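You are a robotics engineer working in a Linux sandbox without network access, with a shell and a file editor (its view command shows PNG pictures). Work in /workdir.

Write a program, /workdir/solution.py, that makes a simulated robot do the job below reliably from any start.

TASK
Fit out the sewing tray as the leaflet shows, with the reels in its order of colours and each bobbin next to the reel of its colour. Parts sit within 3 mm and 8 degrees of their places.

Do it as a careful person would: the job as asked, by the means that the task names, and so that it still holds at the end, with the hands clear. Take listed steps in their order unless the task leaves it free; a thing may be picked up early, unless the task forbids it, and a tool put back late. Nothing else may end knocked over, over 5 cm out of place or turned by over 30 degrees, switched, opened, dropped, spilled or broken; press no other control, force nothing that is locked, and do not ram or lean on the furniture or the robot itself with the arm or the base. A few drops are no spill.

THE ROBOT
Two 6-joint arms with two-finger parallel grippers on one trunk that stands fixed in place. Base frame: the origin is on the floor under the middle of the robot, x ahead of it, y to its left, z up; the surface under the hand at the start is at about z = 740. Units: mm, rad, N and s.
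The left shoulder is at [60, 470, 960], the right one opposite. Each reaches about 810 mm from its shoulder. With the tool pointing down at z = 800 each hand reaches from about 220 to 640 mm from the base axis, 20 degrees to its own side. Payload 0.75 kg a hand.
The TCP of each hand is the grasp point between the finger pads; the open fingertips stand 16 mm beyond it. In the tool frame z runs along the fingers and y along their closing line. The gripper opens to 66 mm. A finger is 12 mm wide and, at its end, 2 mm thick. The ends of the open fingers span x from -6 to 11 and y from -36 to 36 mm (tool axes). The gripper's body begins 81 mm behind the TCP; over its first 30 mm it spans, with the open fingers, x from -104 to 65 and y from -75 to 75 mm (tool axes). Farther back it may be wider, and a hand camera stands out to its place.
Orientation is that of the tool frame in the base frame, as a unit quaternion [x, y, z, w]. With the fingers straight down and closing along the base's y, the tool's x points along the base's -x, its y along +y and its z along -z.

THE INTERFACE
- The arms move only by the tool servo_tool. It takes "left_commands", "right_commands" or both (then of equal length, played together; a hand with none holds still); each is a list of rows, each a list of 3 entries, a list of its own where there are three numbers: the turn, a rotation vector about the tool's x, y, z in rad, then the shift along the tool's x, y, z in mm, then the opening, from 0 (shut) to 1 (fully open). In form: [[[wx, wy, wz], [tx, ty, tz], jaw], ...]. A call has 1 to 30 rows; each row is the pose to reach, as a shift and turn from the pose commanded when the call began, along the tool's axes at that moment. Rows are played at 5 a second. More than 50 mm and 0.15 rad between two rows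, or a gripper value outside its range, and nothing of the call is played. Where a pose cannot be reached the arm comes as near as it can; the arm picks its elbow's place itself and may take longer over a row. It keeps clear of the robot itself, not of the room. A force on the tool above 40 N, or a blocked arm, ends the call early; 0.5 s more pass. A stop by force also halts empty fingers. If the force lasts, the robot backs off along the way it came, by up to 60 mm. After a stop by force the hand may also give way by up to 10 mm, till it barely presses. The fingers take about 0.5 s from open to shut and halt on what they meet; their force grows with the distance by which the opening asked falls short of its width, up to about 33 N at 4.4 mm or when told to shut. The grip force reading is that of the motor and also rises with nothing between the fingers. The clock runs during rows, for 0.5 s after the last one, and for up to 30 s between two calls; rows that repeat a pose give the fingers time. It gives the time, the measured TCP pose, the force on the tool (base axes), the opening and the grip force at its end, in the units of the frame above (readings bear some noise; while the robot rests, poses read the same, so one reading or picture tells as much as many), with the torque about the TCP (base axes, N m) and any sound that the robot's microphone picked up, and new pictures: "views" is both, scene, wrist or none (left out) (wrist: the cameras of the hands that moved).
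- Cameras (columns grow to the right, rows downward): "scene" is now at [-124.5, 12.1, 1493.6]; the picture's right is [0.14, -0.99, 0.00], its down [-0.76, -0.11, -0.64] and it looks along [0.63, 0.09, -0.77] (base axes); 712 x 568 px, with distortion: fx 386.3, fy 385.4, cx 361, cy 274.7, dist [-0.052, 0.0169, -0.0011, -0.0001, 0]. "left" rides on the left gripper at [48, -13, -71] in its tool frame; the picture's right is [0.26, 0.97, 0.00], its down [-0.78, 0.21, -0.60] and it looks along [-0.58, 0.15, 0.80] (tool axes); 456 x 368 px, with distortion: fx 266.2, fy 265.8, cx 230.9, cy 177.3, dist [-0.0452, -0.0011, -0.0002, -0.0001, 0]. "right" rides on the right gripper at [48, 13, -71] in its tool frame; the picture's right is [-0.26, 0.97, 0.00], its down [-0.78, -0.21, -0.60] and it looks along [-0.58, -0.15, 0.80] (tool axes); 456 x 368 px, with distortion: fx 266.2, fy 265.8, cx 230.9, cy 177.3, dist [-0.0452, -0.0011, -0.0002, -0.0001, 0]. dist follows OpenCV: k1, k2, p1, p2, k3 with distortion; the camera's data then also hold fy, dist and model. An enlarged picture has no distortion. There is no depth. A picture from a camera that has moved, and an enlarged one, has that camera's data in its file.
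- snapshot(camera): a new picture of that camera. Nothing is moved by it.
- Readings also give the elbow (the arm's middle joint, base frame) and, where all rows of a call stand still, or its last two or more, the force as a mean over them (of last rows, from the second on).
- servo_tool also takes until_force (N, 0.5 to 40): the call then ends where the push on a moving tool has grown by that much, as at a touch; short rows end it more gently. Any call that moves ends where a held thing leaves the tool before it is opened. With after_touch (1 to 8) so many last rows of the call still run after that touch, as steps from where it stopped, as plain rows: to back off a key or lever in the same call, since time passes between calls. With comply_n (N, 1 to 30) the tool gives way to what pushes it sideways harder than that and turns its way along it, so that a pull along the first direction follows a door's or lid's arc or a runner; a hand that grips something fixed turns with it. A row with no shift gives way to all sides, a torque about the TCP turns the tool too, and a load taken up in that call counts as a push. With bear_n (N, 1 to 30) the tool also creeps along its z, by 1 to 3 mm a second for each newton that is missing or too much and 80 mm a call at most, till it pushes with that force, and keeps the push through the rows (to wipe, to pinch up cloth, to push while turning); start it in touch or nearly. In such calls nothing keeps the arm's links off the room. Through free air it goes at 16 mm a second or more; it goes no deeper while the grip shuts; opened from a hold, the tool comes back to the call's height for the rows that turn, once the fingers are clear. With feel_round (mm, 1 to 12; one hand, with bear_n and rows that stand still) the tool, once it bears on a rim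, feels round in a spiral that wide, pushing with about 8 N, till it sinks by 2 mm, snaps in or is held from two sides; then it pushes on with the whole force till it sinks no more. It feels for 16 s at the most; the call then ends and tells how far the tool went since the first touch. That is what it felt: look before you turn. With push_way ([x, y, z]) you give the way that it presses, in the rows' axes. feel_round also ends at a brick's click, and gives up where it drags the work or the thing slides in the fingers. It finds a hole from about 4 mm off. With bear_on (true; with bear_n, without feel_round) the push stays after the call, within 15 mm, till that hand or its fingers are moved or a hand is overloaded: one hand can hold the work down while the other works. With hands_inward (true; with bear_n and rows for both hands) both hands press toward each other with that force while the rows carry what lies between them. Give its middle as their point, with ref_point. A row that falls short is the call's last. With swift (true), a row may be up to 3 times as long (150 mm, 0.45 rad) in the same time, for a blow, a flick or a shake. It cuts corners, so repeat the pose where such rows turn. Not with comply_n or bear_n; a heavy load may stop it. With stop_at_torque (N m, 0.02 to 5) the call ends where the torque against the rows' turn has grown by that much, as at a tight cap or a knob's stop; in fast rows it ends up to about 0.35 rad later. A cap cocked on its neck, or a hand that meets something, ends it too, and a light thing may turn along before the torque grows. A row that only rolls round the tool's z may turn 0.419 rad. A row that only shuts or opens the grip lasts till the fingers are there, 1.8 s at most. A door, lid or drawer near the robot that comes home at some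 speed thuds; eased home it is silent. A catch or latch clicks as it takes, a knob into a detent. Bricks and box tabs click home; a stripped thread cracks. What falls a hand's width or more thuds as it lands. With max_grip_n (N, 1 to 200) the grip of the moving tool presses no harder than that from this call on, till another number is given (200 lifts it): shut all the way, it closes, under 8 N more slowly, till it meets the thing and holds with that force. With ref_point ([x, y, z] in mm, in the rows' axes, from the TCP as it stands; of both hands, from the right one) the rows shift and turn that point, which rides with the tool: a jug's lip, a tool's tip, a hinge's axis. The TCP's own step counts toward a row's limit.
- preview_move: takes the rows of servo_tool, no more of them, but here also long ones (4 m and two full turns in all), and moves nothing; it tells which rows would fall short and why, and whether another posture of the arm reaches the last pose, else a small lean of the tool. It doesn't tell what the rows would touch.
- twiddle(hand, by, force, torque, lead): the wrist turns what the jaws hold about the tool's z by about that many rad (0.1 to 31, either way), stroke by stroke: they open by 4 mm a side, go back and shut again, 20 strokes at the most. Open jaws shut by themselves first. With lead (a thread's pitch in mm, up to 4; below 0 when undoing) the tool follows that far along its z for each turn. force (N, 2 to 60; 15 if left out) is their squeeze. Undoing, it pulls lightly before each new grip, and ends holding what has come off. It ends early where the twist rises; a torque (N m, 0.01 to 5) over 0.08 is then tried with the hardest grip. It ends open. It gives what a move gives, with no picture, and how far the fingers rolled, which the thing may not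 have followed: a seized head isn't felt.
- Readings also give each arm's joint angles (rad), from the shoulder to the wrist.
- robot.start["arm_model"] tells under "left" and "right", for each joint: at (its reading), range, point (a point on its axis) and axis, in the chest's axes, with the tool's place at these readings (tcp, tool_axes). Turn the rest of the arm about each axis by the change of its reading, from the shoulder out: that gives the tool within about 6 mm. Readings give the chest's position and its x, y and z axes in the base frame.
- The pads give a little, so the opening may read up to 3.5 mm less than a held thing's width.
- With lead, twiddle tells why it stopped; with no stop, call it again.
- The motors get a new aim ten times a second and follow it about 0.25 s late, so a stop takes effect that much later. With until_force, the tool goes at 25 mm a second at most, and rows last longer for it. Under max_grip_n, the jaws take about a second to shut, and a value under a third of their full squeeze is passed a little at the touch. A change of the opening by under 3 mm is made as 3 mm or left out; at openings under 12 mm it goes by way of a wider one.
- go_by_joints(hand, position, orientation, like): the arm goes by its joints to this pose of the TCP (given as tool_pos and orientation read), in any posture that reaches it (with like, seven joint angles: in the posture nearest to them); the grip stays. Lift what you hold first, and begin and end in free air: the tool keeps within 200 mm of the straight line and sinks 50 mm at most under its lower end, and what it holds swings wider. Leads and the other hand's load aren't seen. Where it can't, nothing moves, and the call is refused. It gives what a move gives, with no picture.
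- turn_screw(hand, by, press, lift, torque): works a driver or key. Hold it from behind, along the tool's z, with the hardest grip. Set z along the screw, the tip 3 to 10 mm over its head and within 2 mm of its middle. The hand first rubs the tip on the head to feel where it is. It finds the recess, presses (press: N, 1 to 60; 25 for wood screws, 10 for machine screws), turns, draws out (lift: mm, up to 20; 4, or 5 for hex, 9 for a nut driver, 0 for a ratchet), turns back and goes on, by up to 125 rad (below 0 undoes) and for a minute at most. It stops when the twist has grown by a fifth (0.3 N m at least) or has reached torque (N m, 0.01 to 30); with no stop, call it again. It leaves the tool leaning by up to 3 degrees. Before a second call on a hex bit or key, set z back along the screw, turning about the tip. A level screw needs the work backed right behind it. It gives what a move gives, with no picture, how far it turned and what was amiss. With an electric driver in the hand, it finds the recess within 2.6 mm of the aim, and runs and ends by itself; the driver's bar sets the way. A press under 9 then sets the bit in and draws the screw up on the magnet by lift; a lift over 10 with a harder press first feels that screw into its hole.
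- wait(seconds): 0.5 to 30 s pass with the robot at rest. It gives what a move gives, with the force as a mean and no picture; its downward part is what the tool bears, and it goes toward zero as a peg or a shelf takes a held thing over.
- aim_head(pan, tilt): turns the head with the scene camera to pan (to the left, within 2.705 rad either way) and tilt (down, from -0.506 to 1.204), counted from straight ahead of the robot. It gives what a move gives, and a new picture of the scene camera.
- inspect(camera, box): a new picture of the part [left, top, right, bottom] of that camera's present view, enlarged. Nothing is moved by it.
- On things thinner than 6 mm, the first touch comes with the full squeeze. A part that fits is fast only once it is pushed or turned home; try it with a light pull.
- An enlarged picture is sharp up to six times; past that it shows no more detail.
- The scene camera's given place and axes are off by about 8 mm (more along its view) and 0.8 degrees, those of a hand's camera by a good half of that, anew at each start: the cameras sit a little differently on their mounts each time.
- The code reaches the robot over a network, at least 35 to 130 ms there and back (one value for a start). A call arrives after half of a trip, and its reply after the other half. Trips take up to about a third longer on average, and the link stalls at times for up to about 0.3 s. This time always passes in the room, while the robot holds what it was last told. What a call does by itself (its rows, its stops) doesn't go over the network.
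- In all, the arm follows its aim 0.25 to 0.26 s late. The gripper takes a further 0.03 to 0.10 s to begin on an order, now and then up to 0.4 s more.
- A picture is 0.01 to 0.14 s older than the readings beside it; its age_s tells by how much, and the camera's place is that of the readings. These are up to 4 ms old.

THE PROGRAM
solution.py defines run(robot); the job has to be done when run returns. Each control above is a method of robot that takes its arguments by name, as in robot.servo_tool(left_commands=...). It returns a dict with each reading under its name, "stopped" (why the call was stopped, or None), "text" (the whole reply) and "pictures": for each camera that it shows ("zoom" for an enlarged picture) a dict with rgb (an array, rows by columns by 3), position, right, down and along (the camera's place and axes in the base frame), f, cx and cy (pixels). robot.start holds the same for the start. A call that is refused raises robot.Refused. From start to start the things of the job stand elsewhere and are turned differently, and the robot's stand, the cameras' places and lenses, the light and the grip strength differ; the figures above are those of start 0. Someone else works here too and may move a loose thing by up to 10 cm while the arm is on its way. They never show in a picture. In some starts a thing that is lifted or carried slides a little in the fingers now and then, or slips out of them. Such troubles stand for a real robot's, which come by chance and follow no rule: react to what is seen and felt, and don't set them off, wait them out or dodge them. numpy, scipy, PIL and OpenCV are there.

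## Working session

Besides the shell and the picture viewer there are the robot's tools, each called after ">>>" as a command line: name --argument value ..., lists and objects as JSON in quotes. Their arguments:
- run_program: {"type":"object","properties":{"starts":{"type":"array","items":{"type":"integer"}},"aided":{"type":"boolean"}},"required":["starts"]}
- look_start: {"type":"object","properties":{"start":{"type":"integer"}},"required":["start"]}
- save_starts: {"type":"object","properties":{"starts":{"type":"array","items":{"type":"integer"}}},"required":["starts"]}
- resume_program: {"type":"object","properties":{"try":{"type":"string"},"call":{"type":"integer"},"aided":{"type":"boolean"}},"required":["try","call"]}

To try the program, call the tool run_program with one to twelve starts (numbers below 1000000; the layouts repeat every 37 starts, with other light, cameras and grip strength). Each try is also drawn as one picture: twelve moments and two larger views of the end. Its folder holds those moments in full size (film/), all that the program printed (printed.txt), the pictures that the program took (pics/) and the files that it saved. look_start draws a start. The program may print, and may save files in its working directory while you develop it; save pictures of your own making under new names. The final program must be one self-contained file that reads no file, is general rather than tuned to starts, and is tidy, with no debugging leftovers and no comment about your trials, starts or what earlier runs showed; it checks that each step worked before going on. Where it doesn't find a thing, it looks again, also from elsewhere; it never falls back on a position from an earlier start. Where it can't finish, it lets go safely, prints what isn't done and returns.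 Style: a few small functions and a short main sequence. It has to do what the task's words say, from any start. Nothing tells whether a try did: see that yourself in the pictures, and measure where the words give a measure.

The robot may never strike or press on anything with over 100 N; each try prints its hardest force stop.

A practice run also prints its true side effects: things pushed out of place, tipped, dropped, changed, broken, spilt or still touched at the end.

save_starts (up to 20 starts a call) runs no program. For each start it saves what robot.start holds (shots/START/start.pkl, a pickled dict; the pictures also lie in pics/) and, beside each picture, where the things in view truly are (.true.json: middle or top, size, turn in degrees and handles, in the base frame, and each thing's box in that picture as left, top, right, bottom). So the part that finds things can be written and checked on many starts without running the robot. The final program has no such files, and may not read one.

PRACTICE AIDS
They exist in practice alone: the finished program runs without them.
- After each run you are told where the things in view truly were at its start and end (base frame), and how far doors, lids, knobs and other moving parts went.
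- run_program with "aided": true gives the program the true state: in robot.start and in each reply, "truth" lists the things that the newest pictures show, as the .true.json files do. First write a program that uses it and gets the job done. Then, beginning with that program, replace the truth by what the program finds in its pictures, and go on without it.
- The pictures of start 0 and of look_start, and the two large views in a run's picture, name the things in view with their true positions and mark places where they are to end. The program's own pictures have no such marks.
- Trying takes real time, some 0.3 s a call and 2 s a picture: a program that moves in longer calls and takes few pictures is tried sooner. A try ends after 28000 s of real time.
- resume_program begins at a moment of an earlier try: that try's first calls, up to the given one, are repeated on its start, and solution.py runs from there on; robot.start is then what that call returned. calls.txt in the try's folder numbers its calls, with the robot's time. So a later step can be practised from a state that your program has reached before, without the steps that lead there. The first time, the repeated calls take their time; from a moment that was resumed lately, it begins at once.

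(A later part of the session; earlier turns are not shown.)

```bash
cd /workdir; cat src/30_vision.py src/40_kinematics.py
```

```text
# ---------------------------------------------------------------- fitting models to pictures

class View:
    """A picture without distortion, and the pose of the camera that took it."""

    def __init__(self, picture, at=None):
        self.pose = camera_pose(picture) if at is None else at
        self.show(picture)

    def show(self, picture):
        self.f, self.middle = float(picture['f']), np.array([picture['cx'], picture['cy']]) - 0.5
        self.rgb = np.asarray(picture['rgb'], np.float32)
        self.size = np.array(self.rgb.shape[1::-1])
        if picture.get('dist') is not None:
            self.rgb = self.undistorted(picture)
        self.gain, self.kept = np.ones(3), {}

    def undistorted(self, picture):
        (cx, cy), f = self.middle, self.f
        lens = np.array([[f, 0, cx], [0, picture.get('fy', f), cy], [0, 0, 1]])
        ideal = np.array([[f, 0, cx], [0, f, cy], [0, 0, 1]])
        maps = cv2.initUndistortRectifyMap(lens, np.array(picture['dist'], float), None, ideal,
                                           tuple(map(int, self.size)), cv2.CV_32FC1)
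        return cv2.remap(self.rgb, *maps, cv2.INTER_CUBIC, borderMode=cv2.BORDER_REPLICATE)

    def project(self, points):
        p = apply(inverse(self.pose), points)
        return self.middle + self.f * p[..., :2] / np.maximum(p[..., 2:], 1)

    def rays(self, pixels):
        flat = (np.asarray(pixels, float) - self.middle) / self.f
        return unit(np.concatenate([flat, np.ones_like(flat[..., :1])], -1)) @ self.pose[:3, :3].T

    def on_level(self, pixels, z):
        rays = self.rays(pixels)
        return self.pose[:3, 3] + rays * (z - self.pose[2, 3]) / rays[..., 2:]

    def shows(self, pixels, margin=3):
        return np.all((pixels > margin) & (pixels < self.size - 1 - margin), axis=-1)

    def softened(self, blur):
        """The blurred picture and its tones."""
        key = blur, *self.gain
        if key not in self.kept:
            soft = cv2.GaussianBlur(self.rgb, (0, 0), blur)
            self.kept[key] = soft, tones(soft / self.gain.astype(np.float32))

    def expects(self, colours):
        """The tones that these colours have in the picture."""
        return tones(np.minimum(colours, 255 / self.gain))


def tones(rgb):
    """Colour relative to the table's, with little weight on brightness."""
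    level = np.log((np.maximum(rgb, 0) + 14) / (COLOURS['table'] + 14).astype(np.float32))
    return (level - 0.2 * (level[..., :1] + level[..., 1:2] + level[..., 2:])).astype(np.float32)


def camera_pose(picture):
    axes = np.array([picture['right'], picture['down'], picture['along']], float).T
    return pose(picture['position'], Rotation.from_matrix(axes).as_rotvec())


def sample(image, pixels):
    """The image's values at an n x m array of pixels."""
    return cv2.remap(image, pixels.astype(np.float32), None, cv2.INTER_LINEAR, borderMode=cv2.BORDER_CONSTANT)


def cast(view, pixels, bodies):
    """What the model shows at these pixels: depth, colour, and which body (-1 for the table)."""
    eye, rays = view.pose[:3, 3], view.rays(pixels)
    depth = np.where(rays[:, 2] < -0.01, (TABLE - 0.3 - eye[2]) / np.minimum(rays[:, 2], -0.01), 1e5)
    colour, rise = np.tile(COLOURS['table'], (len(rays), 1)), np.ones(len(rays))
    which = np.full(len(rays), -1)
    for i, body in enumerate(bodies):
        local_eye, local = apply(inverse(body.pose), eye), rays @ body.pose[:3, :3]
        near = rays_near(body.low, body.high, local_eye, local)
        for solid in body.solids if len(near) else ():
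            some = near[rays_near(solid.low, solid.high, local_eye, local[near])]
            if len(some):
                t, normals, _ = solid.hit(local_eye, local[some])
                first = t < depth[some]
                some = some[first]
                depth[some], which[some], colour[some] = t[first], i, COLOURS[solid.colour]
                rise[some] = normals[first] @ body.pose[2, :3]
    return depth, colour * (0.6 + 0.4 * rise.clip(-0.3, 1))[:, None], which


@dataclass
class Edges:
    """Points on the visible edges of some bodies, each in the frame of its body."""
    owner: np.ndarray
    points: np.ndarray
    tangents: np.ndarray
    change: np.ndarray = None
    tone: np.ndarray = None
    weight: np.ndarray = None

    def only(self, keep):
        return Edges(*(None if a is None else a[keep] for a in vars(self).values()))

    def placed(self, view, bodies):
        """The points in the base frame, their pixels, and the edges' normals in the picture."""
        poses = np.array([body.pose for body in bodies])[self.owner]
        world = np.einsum('nij,nj->ni', poses[:, :3, :3], self.points) + poses[:, :3, 3]
        pixels = view.project(world)
        along = unit(view.project(world + 0.1 * np.einsum('nij,nj->ni', poses[:, :3, :3], self.tangents)) - pixels)
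        return world, pixels, along[:, ::-1] * (1, -1)


def visible_edges(view, bodies, scene, spacing=7.0):
    """The edges of the bodies that the scene leaves in sight, with the change of colour across them."""
    eye, parts = view.pose[:3, 3], []
    for i, body in enumerate(bodies):
        step = spacing * max(norm(body.centre() - eye), 60) / view.f
        local_eye = apply(inverse(body.pose), eye)
        parts += [(np.full(len(p), i), p, t) for s in body.solids for p, t in s.edges(local_eye, step)]
    edges = Edges(*map(np.concatenate, zip(*parts)))
    world, pixels, _ = edges.placed(view, bodies)
    edges = edges.only(view.shows(pixels) & ((world - eye) @ view.pose[:3, 2] > 20))
    world, pixels, _ = edges.placed(view, bodies)
    edges = edges.only(cast(view, pixels, scene)[0] > norm(world - eye, axis=1) - 0.8)
    world, pixels, normals = edges.placed(view, bodies)
    sides = pixels + np.array([-2.4, -0.4, 0.4, 2.4])[:, None, None] * normals
    depth, colour, which = cast(view, sides.reshape(-1, 2), scene)
    depth, tone, which = depth.reshape(4, -1), view.expects(colour).reshape(4, -1, 3), which.reshape(4, -1)
    edges.change, edges.tone = tone[2] - tone[1], (tone[2] + tone[1]) / 2
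    strength = norm(edges.change, axis=1)
    clutter = norm(tone[0] - tone[1], axis=1) + norm(tone[3] - tone[2], axis=1)
    edges.weight = (strength / (0.12 + strength + 2 * clutter)) ** 2
    own = np.array([scene.index(body) for body in bodies])[edges.owner]
    foreign = ((which != own) & (depth < norm(world - eye, axis=1) - 6)).any(0)
    return edges.only((strength > 0.1) & ~foreign & (which[1:3] == own).any(0))


def dot(a, b):
    return np.einsum('...i,...i->...', a, b)


def likeness(view, edges, pixels, normals, blur):
    """How well the colours on both sides of n x m pixels agree with those of each edge, from 0 to 1."""
    before, after = (sample(view.softened(blur)[1], pixels + k * (0.8 + blur) * normals[:, None]) for k in (-1, 1))
    change, expected, tone = after - before, edges.change[:, None], edges.tone[:, None]
    along, off = np.maximum(dot(change, expected), 0), (before + after) / 2 - tone
    size, slack = dot(expected, expected), 0.15 + 0.3 * dot(tone, tone)
    return along ** 2 / (size * dot(change, change) + 1e-9) * np.tanh(4 * along / size) / (1 + (dot(off, off) / slack) ** 2)


def best_shift(view, edges, bodies, radius):
    """The shift of the whole model in the picture that fits best, and its score."""
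    step = max(1.0, radius / 14)
    line = np.arange(-radius, radius + 0.1, step)
    shifts = np.stack(np.meshgrid(line, line), -1).reshape(-1, 2)
    edges = edges.only(slice(None, None, max(1, len(edges.owner) // 200)))
    _, pixels, normals = edges.placed(view, bodies)
    found = likeness(view, edges, pixels[:, None] + shifts, normals, round(0.8 * step))
    scores = edges.weight @ found / edges.weight.sum()
    scores *= 1 - 0.1 * (norm(shifts, axis=1) / radius) ** 2
    return shifts[scores.argmax()], scores.max()


def search(view, bodies, scene, radius, nudges=(np.zeros(6),), mover=None, slide=False):
    """Tries nudges of the camera (or of a mover) with every shift in the picture, and takes the best."""
    edges, mover = visible_edges(view, bodies, scene), mover or view
    if len(edges.owner) < 8:
        return 0.0
    first, found = mover.pose, []
    for nudge in nudges:
        mover.pose = stepped(first, nudge)
        found.append((*best_shift(view, edges, bodies, radius), mover.pose))
    shift, score, mover.pose = max(found, key=lambda f: f[1])
    depth = np.median((edges.placed(view, bodies)[0] - view.pose[:3, 3]) @ view.pose[:3, 2])
    if mover is not view:
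        mover.pose = pose(view.pose[:3, :2] @ shift * depth / view.f) @ mover.pose
    elif slide:
        view.pose = view.pose @ pose(np.r_[-shift * depth / view.f, 0])
    else:
        view.pose = view.pose @ pose(turn=np.r_[shift[1], -shift[0], 0] / view.f)
    return score


def best_pose(view, body, scene, poses, blur=1.5):
    """The one of many nearby poses at which the body's edges fit the picture best."""
    edges = visible_edges(view, [body], scene)
    if len(edges.owner) < 8:
        return body.pose
    edges = edges.only(slice(None, None, max(1, len(edges.owner) // 80)))
    pixels = view.project(np.einsum('kij,nj->nki', poses[:, :3, :3], edges.points) + poses[:, :3, 3])
    return poses[(edges.weight @ likeness(view, edges, pixels, edges.placed(view, [body])[2], blur)).argmax()]


def edge_offsets(view, edges, pixels, normals, radius):
    """How far along its normal each edge lies in the picture, and how clearly."""
    line = np.arange(-np.ceil(radius) - 1.5, np.ceil(radius) + 2)
    across = pixels[:, None] + line[:, None] * normals[:, None]
    slope = norm(np.diff(sample(view.softened(0.7)[0], across), axis=1), axis=2)
    before, here, after = slope[:, :-2], slope[:, 1:-1], slope[:, 2:]
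    places = line[1:-2] + 0.5
    clear = likeness(view, edges, pixels[:, None] + places[:, None] * normals[:, None], normals, 0.7)
    clear *= (here >= before) & (here > after)
    at = np.arange(len(slope)), (clear * here ** 0.3 * np.exp(-0.6 * (places / radius) ** 2)).argmax(1)
    between = 0.5 * (before[at] - after[at]) / np.minimum(before[at] - 2 * here[at] + after[at], -1e-9)
    return places[at[1]] + between.clip(-1, 1), (3 * clear[at] - 0.3).clip(0, 1)


def edge_jacobian(view, edges, bodies, world, normals):
    """How each edge moves along its normal with the twists of the camera and of the bodies."""
    p = apply(inverse(view.pose), world)
    slope = np.c_[normals, -(normals * p[:, :2]).sum(1) / p[:, 2]] * (view.f / p[:, 2:])
    rows = np.zeros((len(p), len(bodies) + 1, 6))
    rows[:, 0] = -np.c_[slope, np.cross(p, slope)]
    axes = np.array([body.pose[:3, :3] for body in bodies])[edges.owner]
    local = np.einsum('ni,nij->nj', slope @ view.pose[:3, :3].T, axes)
    rows[np.arange(len(p)), edges.owner + 1] = np.c_[local, np.cross(edges.points, local)]
    return rows.reshape(len(p), -1)


def stiffness(shift, turn):
    """The inverse covariance of a twist from its spreads; a spread of 0 holds it fast."""
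    spreads = np.r_[np.broadcast_to(shift, 3), np.broadcast_to(turn, 3)]
    return np.diag(1 / np.maximum(spreads, [1e-3] * 3 + [1e-5] * 3) ** 2)


FAST = stiffness(0, 0)


@dataclass
class Fit:
    """For each body the share of its edges that were found and their number; what is known of the camera."""
    support: np.ndarray
    count: np.ndarray
    camera: np.ndarray
    knowledge: list


def fit(view, bodies, scene, priors, radii=(8, 4, 2.5), means=None, spacing=7.0):
    """Moves the camera and the bodies till their edges lie on the picture's; priors lists the camera first."""
    movers = [view] + bodies
    means = means or [mover.pose.copy() for mover in movers]
    prior = np.zeros((6 * len(movers),) * 2)
    for i, block in enumerate(priors):
        prior[6 * i:6 * i + 6, 6 * i:6 * i + 6] = block
    for radius in radii:
        edges = visible_edges(view, bodies, scene, spacing)
        if len(edges.owner) < 4:
            return Fit(np.zeros(len(bodies)), np.zeros(len(bodies)), priors[0], priors[1:])
        for scale in (0.5 * radius, 0.3 * radius, 0.22 * radius):
            world, pixels, normals = edges.placed(view, bodies)
            offsets, clear = edge_offsets(view, edges, pixels, normals, radius)
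            rows = edge_jacobian(view, edges, bodies, world, normals)
            drift = np.concatenate([twist(inverse(m) @ mover.pose) for m, mover in zip(means, movers)])
            step = np.zeros(len(drift))
            for widening in (2, 1.4, 1, 1):
                weights = edges.weight * clear / (1 + ((offsets - rows @ step) / (scale * widening)) ** 2) ** 2
                weighted = rows.T * weights / (0.5 + scale) ** 2
                knowledge = weighted @ rows + prior
                step = np.linalg.solve(knowledge, weighted @ offsets - prior @ drift)
            for mover, at in zip(movers, [stepped(m.pose, s) for m, s in zip(movers, step.reshape(-1, 6))]):
                mover.pose = at
    agree = edges.weight * clear * (np.abs(offsets - rows @ step) < 1.2)
    count = np.bincount(edges.owner, edges.weight, len(bodies))
    spread = np.linalg.inv(knowledge)
    blocks = [np.linalg.inv(spread[i:i + 6, i:i + 6]) for i in range(0, len(spread), 6)]
    return Fit(np.bincount(edges.owner, agree, len(bodies)) / (count + 1e-9), count, blocks[0], blocks[1:])


def match_gain(view, scene):
    """Takes the picture's brightness and colour cast from the model's surfaces."""
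    grid = np.stack(np.meshgrid(*(np.linspace(0.05, 0.95, 24) * n for n in view.size)), -1)
    depth, colour, _ = cast(view, grid.reshape(-1, 2), scene)
    lit = (colour.max(1) > 60) & (depth < np.percentile(depth, 75))
    view.gain = np.median(sample(view.rgb, grid).reshape(-1, 3)[lit] / colour[lit], axis=0).clip(0.2, 3)


# ---------------------------------------------------------------- kinematics

SIDE = dict(left=1, right=-1)
UPPER_ARM, FOREARM, WRIST = np.array([59.5, 300.0]), 300.0, 199.8
JOINT_LOW = np.array([-2.0, -1.2, 0.33, -1.9, 0.25, -3.0])
JOINT_HIGH = np.array([2.0, 1.21, 2.9, 1.9, 2.15, 3.0])


def shoulder(side):
    return np.array([60.0, 470.0 * SIDE[side], 960.0])


def joint_frames(side, q):
    """The frame after each of the six joints, then the tool's. Both arms count their joints like the right one."""
    offsets = [shoulder(side), (0, 0, 0), (UPPER_ARM[0], 0, UPPER_ARM[1]), (0, 0, FOREARM), (0, 0, 0), (0, 0, 0)]
    frames = [np.eye(4)]
    for offset, axis, angle in zip(offsets, (2, 1, 1, 2, 1, 2), q):
        frames.append(frames[-1] @ pose(offset, np.eye(3)[axis] * angle))
    return frames[1:] + [frames[-1] @ pose((0, 0, WRIST))]


def forward(side, q):
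    return joint_frames(side, q)[-1]


def jacobian(side, q):
    """The tool's twist, in its own frame, for a turn of each joint."""
    *frames, tool = joint_frames(side, q)
    axes = np.array([frame[:3, axis] for frame, axis in zip(frames, (2, 1, 1, 2, 1, 2))])
    shifts = np.cross(axes, tool[:3, 3] - np.array([frame[:3, 3] for frame in frames]))
    return np.r_[(shifts @ tool[:3, :3]).T, (axes @ tool[:3, :3]).T]


def joints_for(side, tool):
    """Joint angles for one or many tool poses, elbow up; nan where out of reach."""
    x, y, z = np.moveaxis(tool[..., :3, 3] - WRIST * tool[..., :3, 2] - shoulder(side), -1, 0)
    out, upper = np.hypot(x, y), norm(UPPER_ARM)
    with np.errstate(invalid='ignore'):
        bend = np.arccos((out ** 2 + z ** 2 - upper ** 2 - FOREARM ** 2) / (2 * upper * FOREARM))
    lean = np.arctan2(out, z) - np.arctan2(FOREARM * np.sin(bend), upper + FOREARM * np.cos(bend))
    waist, kink = np.arctan2(y, x), np.arctan2(*UPPER_ARM)
    c, s, cp, sp = np.cos(waist), np.sin(waist), np.cos(lean + bend), np.sin(lean + bend)
    forearm = np.stack([c * cp, s * cp, -sp, -s, c, 0 * c, c * sp, s * sp, cp], -1).reshape(np.shape(c) + (3, 3))
    w = forearm @ tool[..., :3, :3]
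    return np.stack([waist, lean - kink, bend + kink, np.arctan2(w[..., 1, 2], w[..., 0, 2]),
                     np.arccos(w[..., 2, 2].clip(-1, 1)), np.arctan2(w[..., 2, 1], -w[..., 2, 0])], -1)


def joint_room(q):
    """How far the joints stay from their limits; below 0 for a posture that cannot be taken."""
    return np.nan_to_num(np.minimum(q - JOINT_LOW, JOINT_HIGH - q).min(-1), nan=-1)


def read_pose(reply, side):
    return pose(reply[side + '_tool_pos'], Rotation.from_quat(reply[side + '_orientation']).as_rotvec())


def read_joints(reply, side):
    """The joint readings, made finer by the reading of the tool's pose."""
    q = np.delete(reply[side + '_joint angles'], 2) * np.where([1, 0, 0, 1, 0, 1], -SIDE[side], 1)
    rows, weights = jacobian(side, q), stiffness(0.06, 6e-4)
    miss = twist(inverse(forward(side, q)) @ read_pose(reply, side))
    return q + np.linalg.solve(rows.T @ weights @ rows + np.eye(6) / 3e-4 ** 2, rows.T @ weights @ miss)
```

```bash
cd /workdir; cat src/50_finding.py src/55_table.py src/60_arm.py
```

```text
# ---------------------------------------------------------------- finding things with the head camera

def panorama(robot, f=1250):
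    """One sharp picture of the table, joined from enlarged pieces of the head camera's view."""
    whole = View(robot.aim_head(pan=0.0, tilt=0.8)['pictures']['scene'])
    view, piece = copy.copy(whole), whole.size * whole.f / f - 4
    view.f, view.size, view.middle = f, whole.size * (3, 2), whole.size * (1.5, 1) - (0, 0.03 * f)

    def warped(image, source, flags=cv2.INTER_LINEAR):
        zoom = f / source.f
        return cv2.warpAffine(image, np.c_[np.eye(2) * zoom, view.middle - zoom * source.middle],
                              tuple(map(int, view.size)), flags=flags)

    coarse = warped(whole.rgb, whole)
    view.rgb = coarse.copy()
    for place in itertools.product((-1, 0, 1), (-0.5, 0.5)):
        centre = whole.middle + piece * place + (0, 0.03 * whole.f)
        frame = [int(edge) for edge in np.r_[centre - piece / 2 - 2, centre + piece / 2 + 3]]
        tile = View(robot.inspect(camera='scene', box=frame)['pictures']['zoom'])
        inside = warped(np.ones(tile.rgb.shape[:2], np.float32), tile) > 0.999
        sharp = warped(tile.rgb, tile)[inside]
        view.rgb[inside] = sharp * coarse[inside].mean(0, float) / sharp.mean(0, float)
    return view


def shrunk(view, factor):
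    small = copy.copy(view)
    small.size, small.f, small.middle = view.size // factor, view.f / factor, (view.middle + 0.5) / factor - 0.5
    width, height = small.size
    small.rgb = cv2.resize(view.rgb[:height * factor, :width * factor], (width, height), interpolation=cv2.INTER_AREA)
    small.kept = {}
    return small


def window_of(view, bodies):
    """The corners of the part of the picture that the bodies can cover."""
    pixels = view.project(np.concatenate([body.corners() for body in bodies]))
    return np.floor(pixels.min(0)).astype(int), np.ceil(pixels.max(0)).astype(int) + 1


def sketch(view, bodies, low, high):
    """The tones that the model has in a part of the picture, and which body is seen there."""
    grid = np.stack(np.meshgrid(*map(np.arange, low, high)), -1)
    _, colour, which = cast(view, grid.reshape(-1, 2), bodies)
    return view.expects(colour).reshape(*grid.shape[:2], 3), which.reshape(grid.shape[:2])


def cut(image, low, high):
    """A part of an image; what lies outside it is zero."""
    shift = np.array([[1, 0, -low[0]], [0, 1, -low[1]]], float)
    return cv2.warpAffine(image, shift, tuple(map(int, high - low)), flags=cv2.INTER_NEAREST)


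def turned(T, angle, about):
    """A pose turned about the vertical through a point."""
    return pose(about, (0, 0, angle)) @ pose(-np.asarray(about)) @ T


def on_table(body, shift, turn):
    """The stiffness of a body that can only slide and turn about the vertical."""
    axes = np.kron(np.eye(2), body.pose[:3, :3])
    return axes.T @ stiffness((shift, shift, 0), (0, 0, turn)) @ axes


class Finder:
    """Explains a picture of the whole table thing by thing. A group is a body and what rides on it."""

    def __init__(self, view):
        self.view, self.known = view, []
        grid = np.stack(np.meshgrid(np.linspace(270, 700, 30), np.linspace(-500, 500, 60), TABLE), -1)
        view.gain = np.median(sample(view.rgb, view.project(grid[:, :, 0])), (0, 1)) / COLOURS['table']
        self.levels = {factor: shrunk(view, factor) for factor in (2, 4, 8)}
        self.seen = {factor: tones(level.rgb / view.gain) for factor, level in self.levels.items()}
        self.unexplained = {factor: dot(seen, seen) for factor, seen in self.seen.items()}

    def keep_to_table(self):
        """Takes all that lies beyond the table's edges as explained."""
        bare = cv2.erode((norm(self.seen[8], axis=2) < 0.2).astype(np.uint8), np.ones((3, 3)))
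        patches = cv2.findContours(bare, cv2.RETR_EXTERNAL, cv2.CHAIN_APPROX_SIMPLE)[0]
        outline = np.concatenate([patch for patch in patches if cv2.contourArea(patch) > 1500])
        top = cv2.fillConvexPoly(np.zeros(bare.shape, np.float32), cv2.convexHull(outline), 1)
        for image in self.unexplained.values():
            image *= cv2.resize(top, image.shape[::-1])

    def accept(self, group):
        self.known += group
        for factor, level in self.levels.items():
            low, high = (corner.clip(0, level.size) for corner in window_of(level, group))
            if (high > low).all():
                expected, which = sketch(level, group, low, high)
                window = np.s_[low[1]:high[1], low[0]:high[0]]
                left = self.seen[factor][window] - expected
                self.unexplained[factor][window] = np.minimum(self.unexplained[factor][window], dot(left, left))

    def guesses(self, group, rests, spots):
        """The poses near some spots at which the group's colours would explain most, best first."""
        body, found = group[0], []
        factor = 8 if body.reach > 60 else 4 if body.reach > 20 else 2
        level = self.levels[factor]
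        for spot, rest in itertools.product(spots, rests):
            body.pose = upright(*spot) @ rest
            centre, (low, high) = body.centre(), window_of(level, group)
            around = level.project(centre + 70 * np.array([(1, 1, 0), (-1, 1, 0), (1, -1, 0), (-1, -1, 0)]))
            reach = np.abs(around - level.project(centre)).max(0).astype(int)
            there, free = (cut(image[factor], low - reach, high + reach) for image in (self.seen, self.unexplained))
            if (free > 0.1).sum() < 0.08 * np.prod(high - low):
                continue
            expected, which = sketch(level, group, low, high)
            mask, energy = (which >= 0).astype(np.float32), (expected ** 2).sum()
            misfit = (cv2.matchTemplate(dot(there, there), mask, cv2.TM_CCORR) + energy
                      - 2 * cv2.matchTemplate(there, expected, cv2.TM_CCORR))
            score = (np.minimum(cv2.matchTemplate(free, mask, cv2.TM_CCORR), energy) - misfit) / energy
            shift = np.unravel_index(score.argmax(), score.shape)[::-1] - reach
            found.append((score.max(), pose(level.on_level(level.project(centre) + shift, centre[2]) - centre) @ body.pose))
        chosen = []
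        for score, at in sorted(found, key=lambda f: -f[0]):
            if score > -0.1 and sum(norm(apply(at, body.middle) - apply(c, body.middle)) < 15 for c in chosen) < 2:
                chosen.append(at)
        return chosen

    def likeness(self, group, others):
        """How well the colours fit where the group stands, from 0 to 1."""
        factor = 4 if group[0].reach > 60 else 2
        low, high = window_of(self.levels[factor], group)
        expected, which = sketch(self.levels[factor], group + others, low, high)
        own = (which >= 0) & (which < len(group))
        off = (cut(self.seen[factor], low, high) - expected)[own]
        return max(0, 1 - (off ** 2).sum() / ((expected[own] ** 2).sum() + 1e-6)) * own.any()

    def settle(self, group, at):
        """Fits the group near a guess; gives its merit and pose."""
        body, scene = group[0], group + self.known
        body.pose = at
        search(self.levels[2], [body], scene, 7, mover=body)
        centre = body.centre()
        body.pose = pose(self.view.on_level(self.view.project(centre), apply(at, body.middle)[2]) - centre) @ body.pose
        radii = (10, 6, 4, 3) if body.reach > 35 else (5, 3)
        result = fit(self.view, [body], scene, [FAST, on_table(body, 12, 0.1)], radii)
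        return result.support[0] * np.sqrt(self.likeness(group, self.known)), body.pose

    def merit(self, body, scene, freedom):
        """How well a body is seen where it is thought to be."""
        known = body.local
        support = fit(self.view, [body], scene, [FAST, freedom], (3, 2.5)).support[0]
        merit, body.local = support * np.sqrt(self.likeness([body], [b for b in scene if b is not body])), known
        return merit

    def find(self, group, rests, spots, turns=1, enough=0.6):
        """Searches the table for a group, trying so many turns of each guess; gives the best merit and pose."""
        best = 0, None
        for guess in self.guesses(group, rests, spots)[:8]:
            centre = apply(guess, group[0].middle)
            tries = [self.settle(group, turned(guess, 2 * np.pi * i / turns, centre)) for i in range(turns)]
            best = max([best] + tries, key=lambda f: f[0])
            if best[0] > enough:
                break
        return best

    def place(self, group, rests, spots, turns=1, enough=0.6):
        """Finds a group and takes it as explained."""
        merit, at = self.find(group, rests, spots, turns, enough)
        if merit < 0.5 * enough:
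            raise Trouble(f'the {group[0].name} is not to be seen')
        group[0].pose = at
        self.accept(group)
# ---------------------------------------------------------------- what stands on the table

def yaws(count, span=np.pi):
    return [upright(0, 0, 0, span * i / count) for i in range(count)]


def grid(xs, half):
    return list(itertools.product(xs, range(-half, half + 1, 130)))


EVERYWHERE = grid(range(250, 900, 130), 650)


def colour_order(view, leaflet):
    """The threads in the order in which the leaflet's view from above shows reels and bobbins."""
    ring = 3.3 * np.array([(0, np.cos(a), np.sin(a)) for a in np.arange(8) * np.pi / 4])
    spots = np.array([[(0, -70 - 15.1 * i, s) for s in (58, 31)] for i in range(5)])
    points = (spots[:, :, None] + ring).reshape(5, -1, 3)
    inks, best = unit(tones(0.7 * np.array([COLOURS[t] for t in THREADS])) - tones(COLOURS['steel'] / 2)), (-9, None)
    for shift in itertools.product([0], range(-4, 5, 2), range(-4, 5, 2)):
        seen = np.median(sample(view.softened(0.7)[1], view.project(apply(leaflet.pose, points + shift))), axis=1)
        fits = (seen - tones(COLOURS['steel'] / 2)) @ inks.T
        best = max([best] + [(fits[range(5), order].sum(), order) for order in itertools.permutations(range(5))])
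    return [THREADS[i] for i in best[1]]


class Table:
    """The tray, its parts in the leaflet's order and what else stands about, each where it was last seen."""

    def __init__(self, view):
        self.tray, self.rack = Body('tray', tray_solids()), Body('rack', rack_solids(), np.eye(4))
        self.leaflet = Body('leaflet', leaflet_solids())
        self.tape = Body('tape', [box((-10, 10), (-500, 500), (0, 0.05), 'tape')])
        self.aim_camera(view)
        finder = Finder(view)
        finder.accept([self.tray])
        finder.place([self.tape], yaws(1), grid([240], 130), enough=0.3)
        leans = [upright(0, 0, 0, yaw) @ pose(turn=(0, 0.51, 0)) for yaw in (-0.15, -0.05, 0.05, 0.15)]
        finder.place([self.leaflet], leans, grid([640, 770], 260), enough=0.25)
        finder.keep_to_table()
        dividers, order = make_dividers(self.tray), colour_order(view, self.leaflet)
        for divider, y in zip(dividers, (40, 0, -40)):
            divider.pose = pose((0, y, 5))
            divider.ride(self.rack)
        finder.place([self.rack] + dividers, yaws(36, 2 * np.pi), grid([300, 430], 260))
        self.parts = (dividers + [make_reel(thread, self.tray, i) for i, thread in enumerate(order)]
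                      + [make_rail(self.tray)] + [make_bobbin(thread, self.tray, i) for i, thread in enumerate(order)]
                      + make_tubs(self.tray) + make_stand(self.tray))
        self.bodies = [self.tray, self.rack, self.leaflet, self.tape] + self.parts
        for part in sorted(self.parts[3:], key=lambda p: -p.reach):
            finder.place([part], part.headings(), EVERYWHERE, 4 if part.sides == 1 else 1)
        loose = [self.tray, self.rack] + self.parts[3:]
        fit(view, loose, self.bodies, [stiffness(4, 0.006)] + [on_table(body, 5, 0.03) for body in loose], (3, 2.5))
        self.camera = view.pose

    def aim_camera(self, view):
        """Finds the tray, and by its known size on the table where the head camera truly is."""
        tray, given = self.tray, view.pose
        Finder(view).place([tray], yaws(18), grid([400, 530, 660], 260), turns=2, enough=0.4)
        found = []
        for at in (tray.pose, stepped(tray.pose, np.r_[np.zeros(5), np.pi])):
            view.pose, tray.pose = given, at
            result = fit(view, [tray], [tray], [stiffness((6, 6, 12), 0.012), on_table(tray, 20, 0.05)], (8, 6, 4, 3))
            found.append((result.support[0], view.pose, tray.pose))
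        _, view.pose, tray.pose = max(found, key=lambda f: f[0])

    def group(self, body):
        return [body] + [other for other in self.bodies if other.rides_on(body)]

    def others(self, part):
        """What the hand and this part must keep clear of."""
        return [body for body in self.bodies if body not in self.group(part) and body is not self.tape]

    def pinned(self, body):
        """Whether a body cannot move against the tray."""
        return body is self.tray or body.rides_on(self.tray) and body.play < 1

    def freedom(self, body):
        """The stiffness with which a picture may correct a body's pose."""
        if body is self.tray:
            return FAST
        if body.rides_on(self.tray):
            return on_table(body, 0.1 + 0.35 * body.play, 0.008 * body.play)
        return on_table(body, 2, 0.015)

    def update(self, view):
        """Checks each thing against a new picture from the head, and searches for those that are not there."""
        view.pose = self.camera
        finder = Finder(view)
        finder.accept([self.tape, self.leaflet])
        finder.keep_to_table()
        for base in (self.tray, self.rack):
            group, known = self.group(base), base.pose
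            merit, base.pose = finder.settle(group, known)
            if merit < 0.25:
                base.pose = max((merit, base.pose), finder.find(group, yaws(36, 2 * np.pi), EVERYWHERE), key=lambda f: f[0])[1]
            finder.accept([base])
        for part in self.parts:
            part.lost = part.lost or finder.merit(part, [b for b in self.bodies if not b.lost], self.freedom(part)) < 0.25
        for part in sorted(self.parts, key=lambda p: (p.lost, -p.reach)):
            if part.lost:
                part.ride(None)
                merit, at = finder.find([part], part.headings(), EVERYWHERE, 4 if part.sides == 1 else 1)
                part.pose, part.lost = (at, False) if merit > 0.3 else (upright(0, 0, 0), True)
            finder.accept([part])
# ---------------------------------------------------------------- moving an arm

OPEN = 66.0
SAG = np.array([0, -24, -11, 1, -4, -1]) * 1e-3
FRICTION = np.array([2, 18, 10, 1, 1, 1]) * 1e-3
RUN_UP = np.array([8, 30, 50, 6, -80, 6]) * 1e-3


class Arm:
    """Moves an arm through postures, leading each joint by as much as its sag and friction hold it back."""

    def __init__(self, robot, side):
        self.robot, self.side, self.opening, self.sag, self.eagerness = robot, side, OPEN, SAG.copy(), 0.9
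        self.q = read_joints(robot.start, side)
        self.note(robot.start)
        self.slacken()
        self.aim, self.adrift = self.q, True

    def note(self, reply):
        self.reply, self.q, self.width = reply, read_joints(reply, self.side), reply[self.side + '_width']

    def slacken(self):
        """Lets the next move begin where the arm is, with no joint pushing either way."""
        self.asked, self.lead = self.q, np.zeros(6)

    def rows_to(self, aims):
        """The aims with so many between them that no row is too long."""
        rows = [self.aim]
        for aim in aims:
            rates = [jacobian(self.side, q) @ (aim - rows[-1]) for q in (rows[-1], aim)]
            count = max(max(norm(rate[:3]) / 36, norm(rate[3:]) / 0.1) for rate in rates)
            rows += list(np.linspace(rows[-1], aim, int(max(count, np.abs(aim - rows[-1]).max() / 0.1)) + 2)[1:])
        return rows[1:]

    def play(self, aims):
        rows = self.rows_to(aims)
        for some in np.array_split(rows, len(rows) // 28 + 1):
            steps = [twist(inverse(forward(self.side, self.aim)) @ forward(self.side, row)) for row in some]
            commands = [[step[3:].tolist(), step[:3].tolist(), self.opening / OPEN] for step in steps]
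            self.note(self.robot.servo_tool(**{self.side + '_commands': commands}, views='none'))
            self.aim = some[-1]
            if self.reply['stopped']:
                self.slacken()
                self.aim, self.adrift = self.q + self.sag, True
                raise Trouble(f'the arm was stopped: {self.reply["stopped"]}')

    def follow(self, postures):
        aims = []
        for q in postures:
            self.asked, self.lead = q, (self.lead + 2.5 * (q - self.asked)).clip(-FRICTION, FRICTION)
            aims.append(q + self.sag + self.lead)
        self.play(aims + aims[-1:] * 2)

    def swoop(self, start, descent):
        """Runs up to a descent with each joint turning always the same way, so that the miss tells the sag."""
        top = (descent[0] - RUN_UP).clip(JOINT_LOW - 0.08, JOINT_HIGH + 0.03)
        self.follow([start, top, *np.linspace(top, descent[0], 6), *descent[1:]])
        self.sag += self.eagerness * (self.asked - self.q).clip(-0.015, 0.015)
        self.eagerness = max(0.6 * self.eagerness, 0.4)

    def set_jaws(self, opening):
        self.opening = opening
        self.follow([self.asked])

    def resync(self, q):
        """Goes through free air to a posture, in a way that tells again what pose the robot is commanded to."""
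        tool = forward(self.side, q + SAG)
        try:
            self.note(self.robot.go_by_joints(hand=self.side, position=tool[:3, 3].tolist(),
                                              orientation=Rotation.from_matrix(tool[:3, :3]).as_quat().tolist()))
        except self.robot.Refused:
            return
        self.slacken()
        self.sag, self.adrift = SAG.copy(), bool(self.reply['stopped'])
        self.aim = (self.q if self.adrift else q) + SAG
```

```bash
cd /workdir; cat src/65_hand.py src/70_planning.py
```

```text
# ---------------------------------------------------------------- where a hand truly is

PAD = np.array([2.8, 0, 11.0])
FINGER = ((16.7, (-2.1, 7.8), (0, 1.7)), (-30, (-18.5, 17.3), (4.4, 21.8)),
          (-45, (-21, 21), (4, 34)), (-81, (-25, 25), (4, 40)))
SLIDES = np.array([pose((x, 0, z), (0, turn, 0)) for x in np.linspace(-12, 12, 17) for z in np.linspace(-9, 15, 17)
                   for turn in np.linspace(-0.3, 0.3, 17)])
PIVOT = upright(500, 0)
PLAY = np.r_[1.2, 1.2, 1.2, 0.005, 0.005, 0.005] ** 2


def finger_solids(sign):
    return [Hull([(x, sign * y, z) for z, xs, ys in ends for x in xs for y in ys], 'finger')
            for ends in zip(FINGER, FINGER[1:])]


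def adjoint(T):
    """Takes a twist in the frame of T to the frame that T is given in."""
    R = T[:3, :3]
    return np.block([[R, np.cross(T[:3, 3], R.T).T], [np.zeros((3, 3)), R]])


class Hand(Arm):
    """An arm that learns from its camera how far its readings are off.

    The errors are the place of the arm's base, an offset for each joint, and a rest that changes with the posture.
    """

    def __init__(self, robot, side):
        self.errors = np.zeros(18)
        self.spread = np.diag(np.r_[np.r_[8, 8, 2, 0.004, 0.004, 0.012, 0.02, 0.012, 0.012, 0.045, 0.035, 0.045] ** 2, PLAY])
        self.view, self.held = View(robot.start['pictures'][side]), None
        self.mount = inverse(read_pose(robot.start, side)) @ self.view.pose
        self.fingers = [Body('finger', finger_solids(sign), np.eye(4)) for sign in (-1, 1)]
        super().__init__(robot, side)
        self.find_mount()

    def note(self, reply):
        before = self.q
        super().note(reply)
        kept = np.exp(-norm(self.q - before) / 0.6 - 0.003)
        fading = np.r_[np.ones(12), np.full(6, kept)]
        self.errors *= fading
        self.spread = self.spread * np.outer(fading, fading) + np.diag(np.r_[np.zeros(12), (1 - kept ** 2) * PLAY])
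        self.view.pose = self.tool() @ self.mount
        self.picture = reply.get('pictures', {}).get(self.side)
        self.show_fingers()

    def play(self, aims):
        try:
            super().play(aims)
        finally:
            if self.held and self.width < 0.45 * self.held.width:
                self.let_go().lost = True
                raise Trouble('it slipped out of the fingers')

    def doubt(self, shift):
        """Allows for the tray, against which the errors are reckoned, having moved by about so much."""
        self.spread[[0, 1, 5], [0, 1, 5]] += (shift * np.array([1, 1, 0.004])) ** 2

    def show_fingers(self):
        for finger, sign in zip(self.fingers, (-1, 1)):
            finger.carrier, finger.local = self.view, inverse(self.mount) @ pose((0, sign * self.width / 2, 0))

    def base(self):
        return stepped(PIVOT, self.errors[:6]) @ inverse(PIVOT)

    def tool(self, q=None):
        """The tool's true pose at these readings, or now."""
        return stepped(self.base() @ forward(self.side, (self.q if q is None else q) + self.errors[6:12]), self.errors[12:])

    def joints(self, tools):
        """The readings at which the tool truly has these poses."""
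        rest = inverse(stepped(np.eye(4), self.errors[12:]))
        return joints_for(self.side, inverse(self.base()) @ tools @ rest) - self.errors[6:12]

    def find_mount(self):
        """Finds how the camera sits on the gripper from where it sees the fingers."""
        view, tool, given = self.view, self.tool(), self.view.pose
        view.gain = np.median(view.rgb[:view.size[1] // 2], (0, 1)) / COLOURS['table']
        for finger in self.fingers:
            finger.ride(None)
        search(view, self.fingers, self.fingers, 28, [np.r_[0, 0, z, 0, 0, 0] for z in range(-9, 10, 3)], slide=True)
        fit(view, self.fingers, self.fingers, [stiffness(3, 0.006), FAST, FAST], (8, 4, 3),
            means=[given] + [finger.pose for finger in self.fingers])
        self.mount = inverse(tool) @ view.pose
        self.show_fingers()

    def sensitivity(self):
        """The camera's twist for each of the errors."""
        rows = np.c_[adjoint(inverse(self.tool()) @ PIVOT), jacobian(self.side, self.q + self.errors[6:12]), np.eye(6)]
        return adjoint(inverse(self.mount)) @ rows

    def expose(self, table):
        """Brings the newest picture into the view; gives the scene that it should show."""
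        if self.picture is None:
            self.picture = self.robot.snapshot(camera=self.side)['pictures'][self.side]
        self.view.show(self.picture)
        scene = table.bodies + self.fingers
        match_gain(self.view, scene)
        return scene

    def look(self, table):
        """Corrects the hand's pose and the things in sight by a picture; gives the share of each that is seen."""
        view, scene, rows = self.view, self.expose(table), self.sensitivity()
        things = [body for body in table.bodies if body not in (table.tape, table.leaflet) and not body.rides_on(view)
                  and norm(body.centre() - self.tool()[:3, 3]) < 260 + body.reach / 2]
        things = [things[i] for i in np.unique(visible_edges(view, things, scene, 12).owner)] if things else []
        if not things:
            return {}
        expected, before = rows @ self.spread @ rows.T, [view.pose] + [body.pose for body in things]
        sigma = np.sqrt(expected.diagonal())
        radius = 3 * view.f * np.hypot(sigma[:2].max() / 150, sigma[3:5].max())
        if radius > 5:
            depths, rolls = ((-1.5, 0, 1.5) if sigma[2] > 3 else (0,)), (np.arange(-2, 2.1, 0.8) if sigma[5] > 0.015 else (0,))
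            search(view, things, scene, min(radius + 4, 56), [sigma * (0, 0, z, 0, 0, a) for z in depths for a in rolls])
        priors = [np.linalg.inv(expected)] + [table.freedom(body) for body in things]
        result = fit(view, things, scene, priors, (12, 8, 5, 3, 2.5) if radius > 16 else (7, 4, 2.5), before)
        trusted = result.support @ result.count > max(0.4 * result.count.sum(), 8)
        for body, at, support in zip(things, before[1:], result.support):
            if support < 0.35 or not trusted or table.pinned(body):
                body.pose = at
        if trusted:
            gain = self.spread @ rows.T @ priors[0]
            self.errors += gain @ twist(inverse(before[0]) @ view.pose)
            self.spread += gain @ (np.linalg.inv(result.camera) - expected) @ gain.T
        view.pose = self.tool() @ self.mount
        return {body: support * trusted for body, support, count in zip(things, result.support, result.count) if count > 3}

    def take(self, part, grip):
        """Counts a part as held. The pads have set it square and in the middle between them."""
        pad = self.tool() @ pose(PAD)
        planned = inverse(grip @ pose(PAD))
        off = twist(inverse(pad) @ part.pose @ inverse(planned)) * (1, 0, 1, 0, 1, 0)
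        part.pose = stepped(pad, off) @ planned
        part.ride(self.view)
        self.held, self.taken = part, part.local

    def let_go(self):
        part, self.held = self.held, None
        part.ride(None)
        return part

    def look_at_held(self, table):
        """Corrects how the held part sits in the fingers; gives the share of it that is seen."""
        view, scene, part, pad = self.view, self.expose(table), self.held, self.tool() @ pose(PAD)
        to_pad = adjoint(inverse(pad) @ part.pose)

        def settle(mean, give):
            prior = to_pad.T @ stiffness((0.6 * give, 0.5, 0.5 * give), (0.008, 0.012 * give, 0.008)) @ to_pad
            return fit(view, [part], scene, [FAST, prior], (4, 2.5), [view.pose, mean], 4).support[0]

        support, firm = settle(view.pose @ self.taken, 1), part.local
        if support < 0.7:
            part.pose = best_pose(view, part, scene, pad @ SLIDES @ inverse(pad) @ part.pose)
            slid = settle(part.pose, 3)
            if slid > support + 0.12:
                support, firm, self.taken = slid, part.local, part.local
        part.local = firm
        return support

    def grip(self):
        """The tool's pose in the frame of the held part."""
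        return inverse(self.held.pose) @ self.tool()

    def postures(self, tools):
        postures = self.joints(np.array(tools))
        if joint_room(postures).min() < -0.06:
            raise Trouble('a pose is out of reach')
        return postures

    def plumb(self, tool, start, end):
        """The postures along the vertical through a pose, from one height over it to another."""
        return self.postures([raised(tool, h) for h in np.linspace(start, end, int(np.ceil(abs(end - start) / 8)) + 1)])

    def miss(self, target):
        """How far the fingertips, or the held part, are from where they would be at this pose."""
        points = apply(inverse(self.tool()), self.held.corners()) if self.held else PAD + np.diag((0, self.width / 2, 0))
        return norm((apply(self.tool(), points) - apply(target, points)) * (1, 1, 0.5), axis=1).max()
# ---------------------------------------------------------------- choosing hand, grip and way

HOVER = 82.0
TILTS = np.radians([-40, -35, -30, -25, -20, -10, 0, 10, 20, 25, 30, 35, 40, 45, 50, 55, 60])
TUCKED = np.array([0, 0, 1.7, 0, 1.2, 0])


def gripper_points(opening):
    """Points on the gripper's outside, and the room that each needs."""
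    levels = [np.ravel([z, *xs, *ys]) for z, xs, ys in FINGER[::-1]]
    points = []
    for z in (16.7, 13, 9, 5, 0, -6, -13, -21, -30, -42, -55, -68):
        _, x0, x1, y0, y1 = (np.interp(z, [level[0] for level in levels], column) for column in np.transpose(levels))
        outline = [(x, y1) for x in np.linspace(x0, x1, 4)] + [(x0, y0), (x1, y0)]
        points += [(x, sign * (opening / 2 + y), z) for x, y in outline for sign in (-1, 1)]
    blocks = (((-32, 32), (-75, 75), (-81, -81)), ((-104, -40), (-22, 22), (-125, -90)), ((40, 65), (-28, 28), (-81, -81)),
              ((57, 57), (-28, 28), (-66, -66)), ((-30, 30), (-30, 30), (-170, -170)))
    body = [point for block in blocks
            for point in itertools.product(*(np.linspace(a, b, int((b - a) / 20 + 1.9)) for a, b in block))]
    return np.array(points + body), np.r_[np.zeros(len(points)), np.full(len(body), 6.0)]


def gaps_at(tools, points, needs, bodies):
    """The least clearance of the points at each pose of the tool."""
    gaps = [(clearance(points @ some[:, :3, :3].transpose(0, 2, 1) + some[:, None, :3, 3], bodies) - needs).min(1)
            for some in np.array_split(tools, len(tools) // 1000 + 1)]
    return np.concatenate(gaps)


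def grips_of(part):
    """The tool's poses in the part's frame at which it may be held, and how little each is liked."""
    closings = {ROUND: [0], 1: [0, np.pi] if part.width < 30 else np.arange(4) * np.pi / 2}.get(part.sides, [0, np.pi])
    grips, costs = [], []
    for offset, closing, tilt in itertools.product(part.offsets, closings, TILTS):
        level = part.level + 5.7 * np.cos(tilt) + 5 * abs(np.sin(tilt))
        grips.append(pose((offset, 0, level), (0, 0, closing)) @ pose(turn=(0, np.pi - tilt, 0)) @ pose(-PAD))
        costs.append(1.5 * (tilt + 0.05) ** 2 + (offset / 50) ** 2)
    alone = Body(part.name, part.solids, upright(0, 0, 2 * TABLE))
    clear = gaps_at(alone.pose @ grips, *gripper_points(OPEN), [alone]) > 1
    return np.array(grips)[clear], np.array(costs)[clear]


def opening_for(part, gap):
    return min(max(part.width + 2 * gap, 14), OPEN)


def best_opening(table, part, tool):
    """The opening that leaves the fingers most room on both sides."""
    def room(opening):
        outside = gaps_at(tool[None], *gripper_points(opening), table.others(part))[0]
        return round(min(outside, (opening - part.width) / 2), 1)
    return max((opening_for(part, gap) for gap in (7, 6, 5, 4, 3, 2)), key=room)


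def lift_for(part, at):
    """How far a part at this pose is lifted to be carried."""
    return max(TABLE + HOVER - apply(at, list(itertools.product(*zip(part.low, part.high))))[:, 2].min(), 40)


def ratings(hand, part, at, grips, gap, bodies, slack=0.0):
    """For each grip the cost of holding the part at this pose, and the tool's pose that it is for."""
    tools = part.twins(at)[:, None] @ grips
    room = np.minimum(joint_room(hand.joints(tools)), joint_room(hand.joints(raised(tools, lift_for(part, at)))))
    room += 0.03 * slack
    fine, costs = room > 0, np.full(room.shape, np.inf)
    gaps = gaps_at(tools[fine], *gripper_points(opening_for(part, gap)), bodies) + slack
    costs[fine] = np.where(gaps > 0.5, 0.03 / (room[fine] + 0.015) + 3 / gaps.clip(0.1), np.inf)
    best = costs.argmin(0), np.arange(len(grips))
    return costs[best], tools[best]


@dataclass
class Leg:
    """One carry of a part: the tool's pose in the part's frame, and the spot it goes to if not to its seat."""
    cost: float
    hand: Hand
    grip: np.ndarray
    spot: np.ndarray = None


def free_spots(table, part):
    """Poses on the bare table, within reach, at which a part may be set down for a new grip."""
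    spots = np.array(list(itertools.product(range(290, 620, 30), range(-300, 301, 30), [TABLE + 10])), float)
    outline = part.low + (part.high - part.low) * np.array(list(itertools.product(np.linspace(0, 1, 9), (0, 1), [0])))
    headings = yaws(1) if part.sides == ROUND else yaws(12 // part.sides, 2 * np.pi / part.sides)
    found = []
    for heading in headings:
        points = spots[:, None] + apply(heading, outline) + 10 * UP
        room = clearance(points, table.others(part)).min(1) + 0.2 * clearance(spots + 50 * UP, table.others(part), 60)
        for side in (-1, 0, 1):
            merit = room - 0.03 * norm(spots[:, :2] - (330, 170 * side), axis=1)
            if room[merit.argmax()] > 22:
                found.append(upright(*spots[merit.argmax(), :2]) @ heading)
    return found


def plan(hands, table, part):
    """The next leg on the part's way to its seat: straight there, or to a spot from which it goes on."""
    (grips, dislike), bodies = grips_of(part), table.others(part)
    starts = [ratings(hand, part, part.pose, grips, 4.5, bodies) for hand in hands]
    ends = [ratings(hand, part, part.goal(), grips, 2, bodies) for hand in hands]

    def best_leg(firsts, seconds):
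        costs = np.array([first[0] + second[0] + dislike for first, second in zip(firsts, seconds)])
        h, g = np.unravel_index(costs.argmin(), costs.shape)
        return Leg(costs[h, g], hands[h], inverse(part.pose) @ firsts[h][1][g])

    best = best_leg(starts, ends)
    for spot in free_spots(table, part) if best.cost > 5 else ():
        stops = [ratings(hand, part, spot, grips, 4.5, bodies) for hand in hands]
        leg = best_leg(starts, stops)
        leg.cost, leg.spot = leg.cost + best_leg(stops, ends).cost + 1.5, spot
        best = min(best, leg, key=lambda option: option.cost)
    if np.isinf(best.cost):
        raise Trouble('no grip reaches it')
    return best


def gaps_along(hand, table, postures):
    """The clearance of the hand, with what it holds, in each of these postures."""
    points, needs = gripper_points(max(hand.opening, hand.width))
    if hand.held:
        load = apply(inverse(hand.grip()), hand.held.outline())
        points, needs = np.r_[points, load], np.r_[needs, np.zeros(len(load))]
    bodies = [body for body in table.bodies if not body.rides_on(hand.view)]
    return gaps_at(np.array([hand.tool(q) for q in postures]), points, needs, bodies)


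def way_to(hand, table, q):
    """Postures from the present one to another, drawn in toward the shoulder as far as the things need."""
    share = np.linspace(0, 1, int(np.abs(q - hand.q).max() / 0.07) + 3)[:, None]
    line, found = hand.q + share * (q - hand.q), []
    for tuck in (0, 0.1, 0.2, 0.35, 0.5, 0.75, 1):
        way = line + tuck * np.sin(np.pi * share).clip(0) ** 0.7 * (TUCKED - line) * (0, 1, 1, 1, 1, 0)
        gaps = gaps_along(hand, table, way)
        found.append((gaps.min(), way[1:]))
        if gaps.min() > min(gaps[0], gaps[-1]) - 1:
            break
    return max(found, key=lambda f: f[0])[1]


def descent_to(hand, table, tool):
    """The shortest straight descent to a pose that a slanting run-up can lead to without touching anything."""
    for height in range(0, 60, 6):
        descent = hand.plumb(tool, height, 0)
        gaps = gaps_along(hand, table, descent[0] - np.outer((0, 0.12, 0.25, 0.4, 0.6, 0.8, 1), RUN_UP))
        if gaps.min() > min(gaps[0], 3.5) - 0.2 and gaps[-3:].min() > 5:
            break
    return descent


def vantage(hand, table, tool, lift):
    """A posture over a pose of the tool from which the camera sees what the fingers hold there."""
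    back = -1.3 * lift * tool[:3, 2] * (1, 1, 0) * (tool[2, 0] < 0)
    for share in (1, 0.6, 0.3):
        q = hand.joints(pose(share * back) @ raised(tool, lift))
        if joint_room(q) > 0 and gaps_along(hand, table, [q])[0] > 12:
            return q
    return hand.postures(raised(tool, lift))
```

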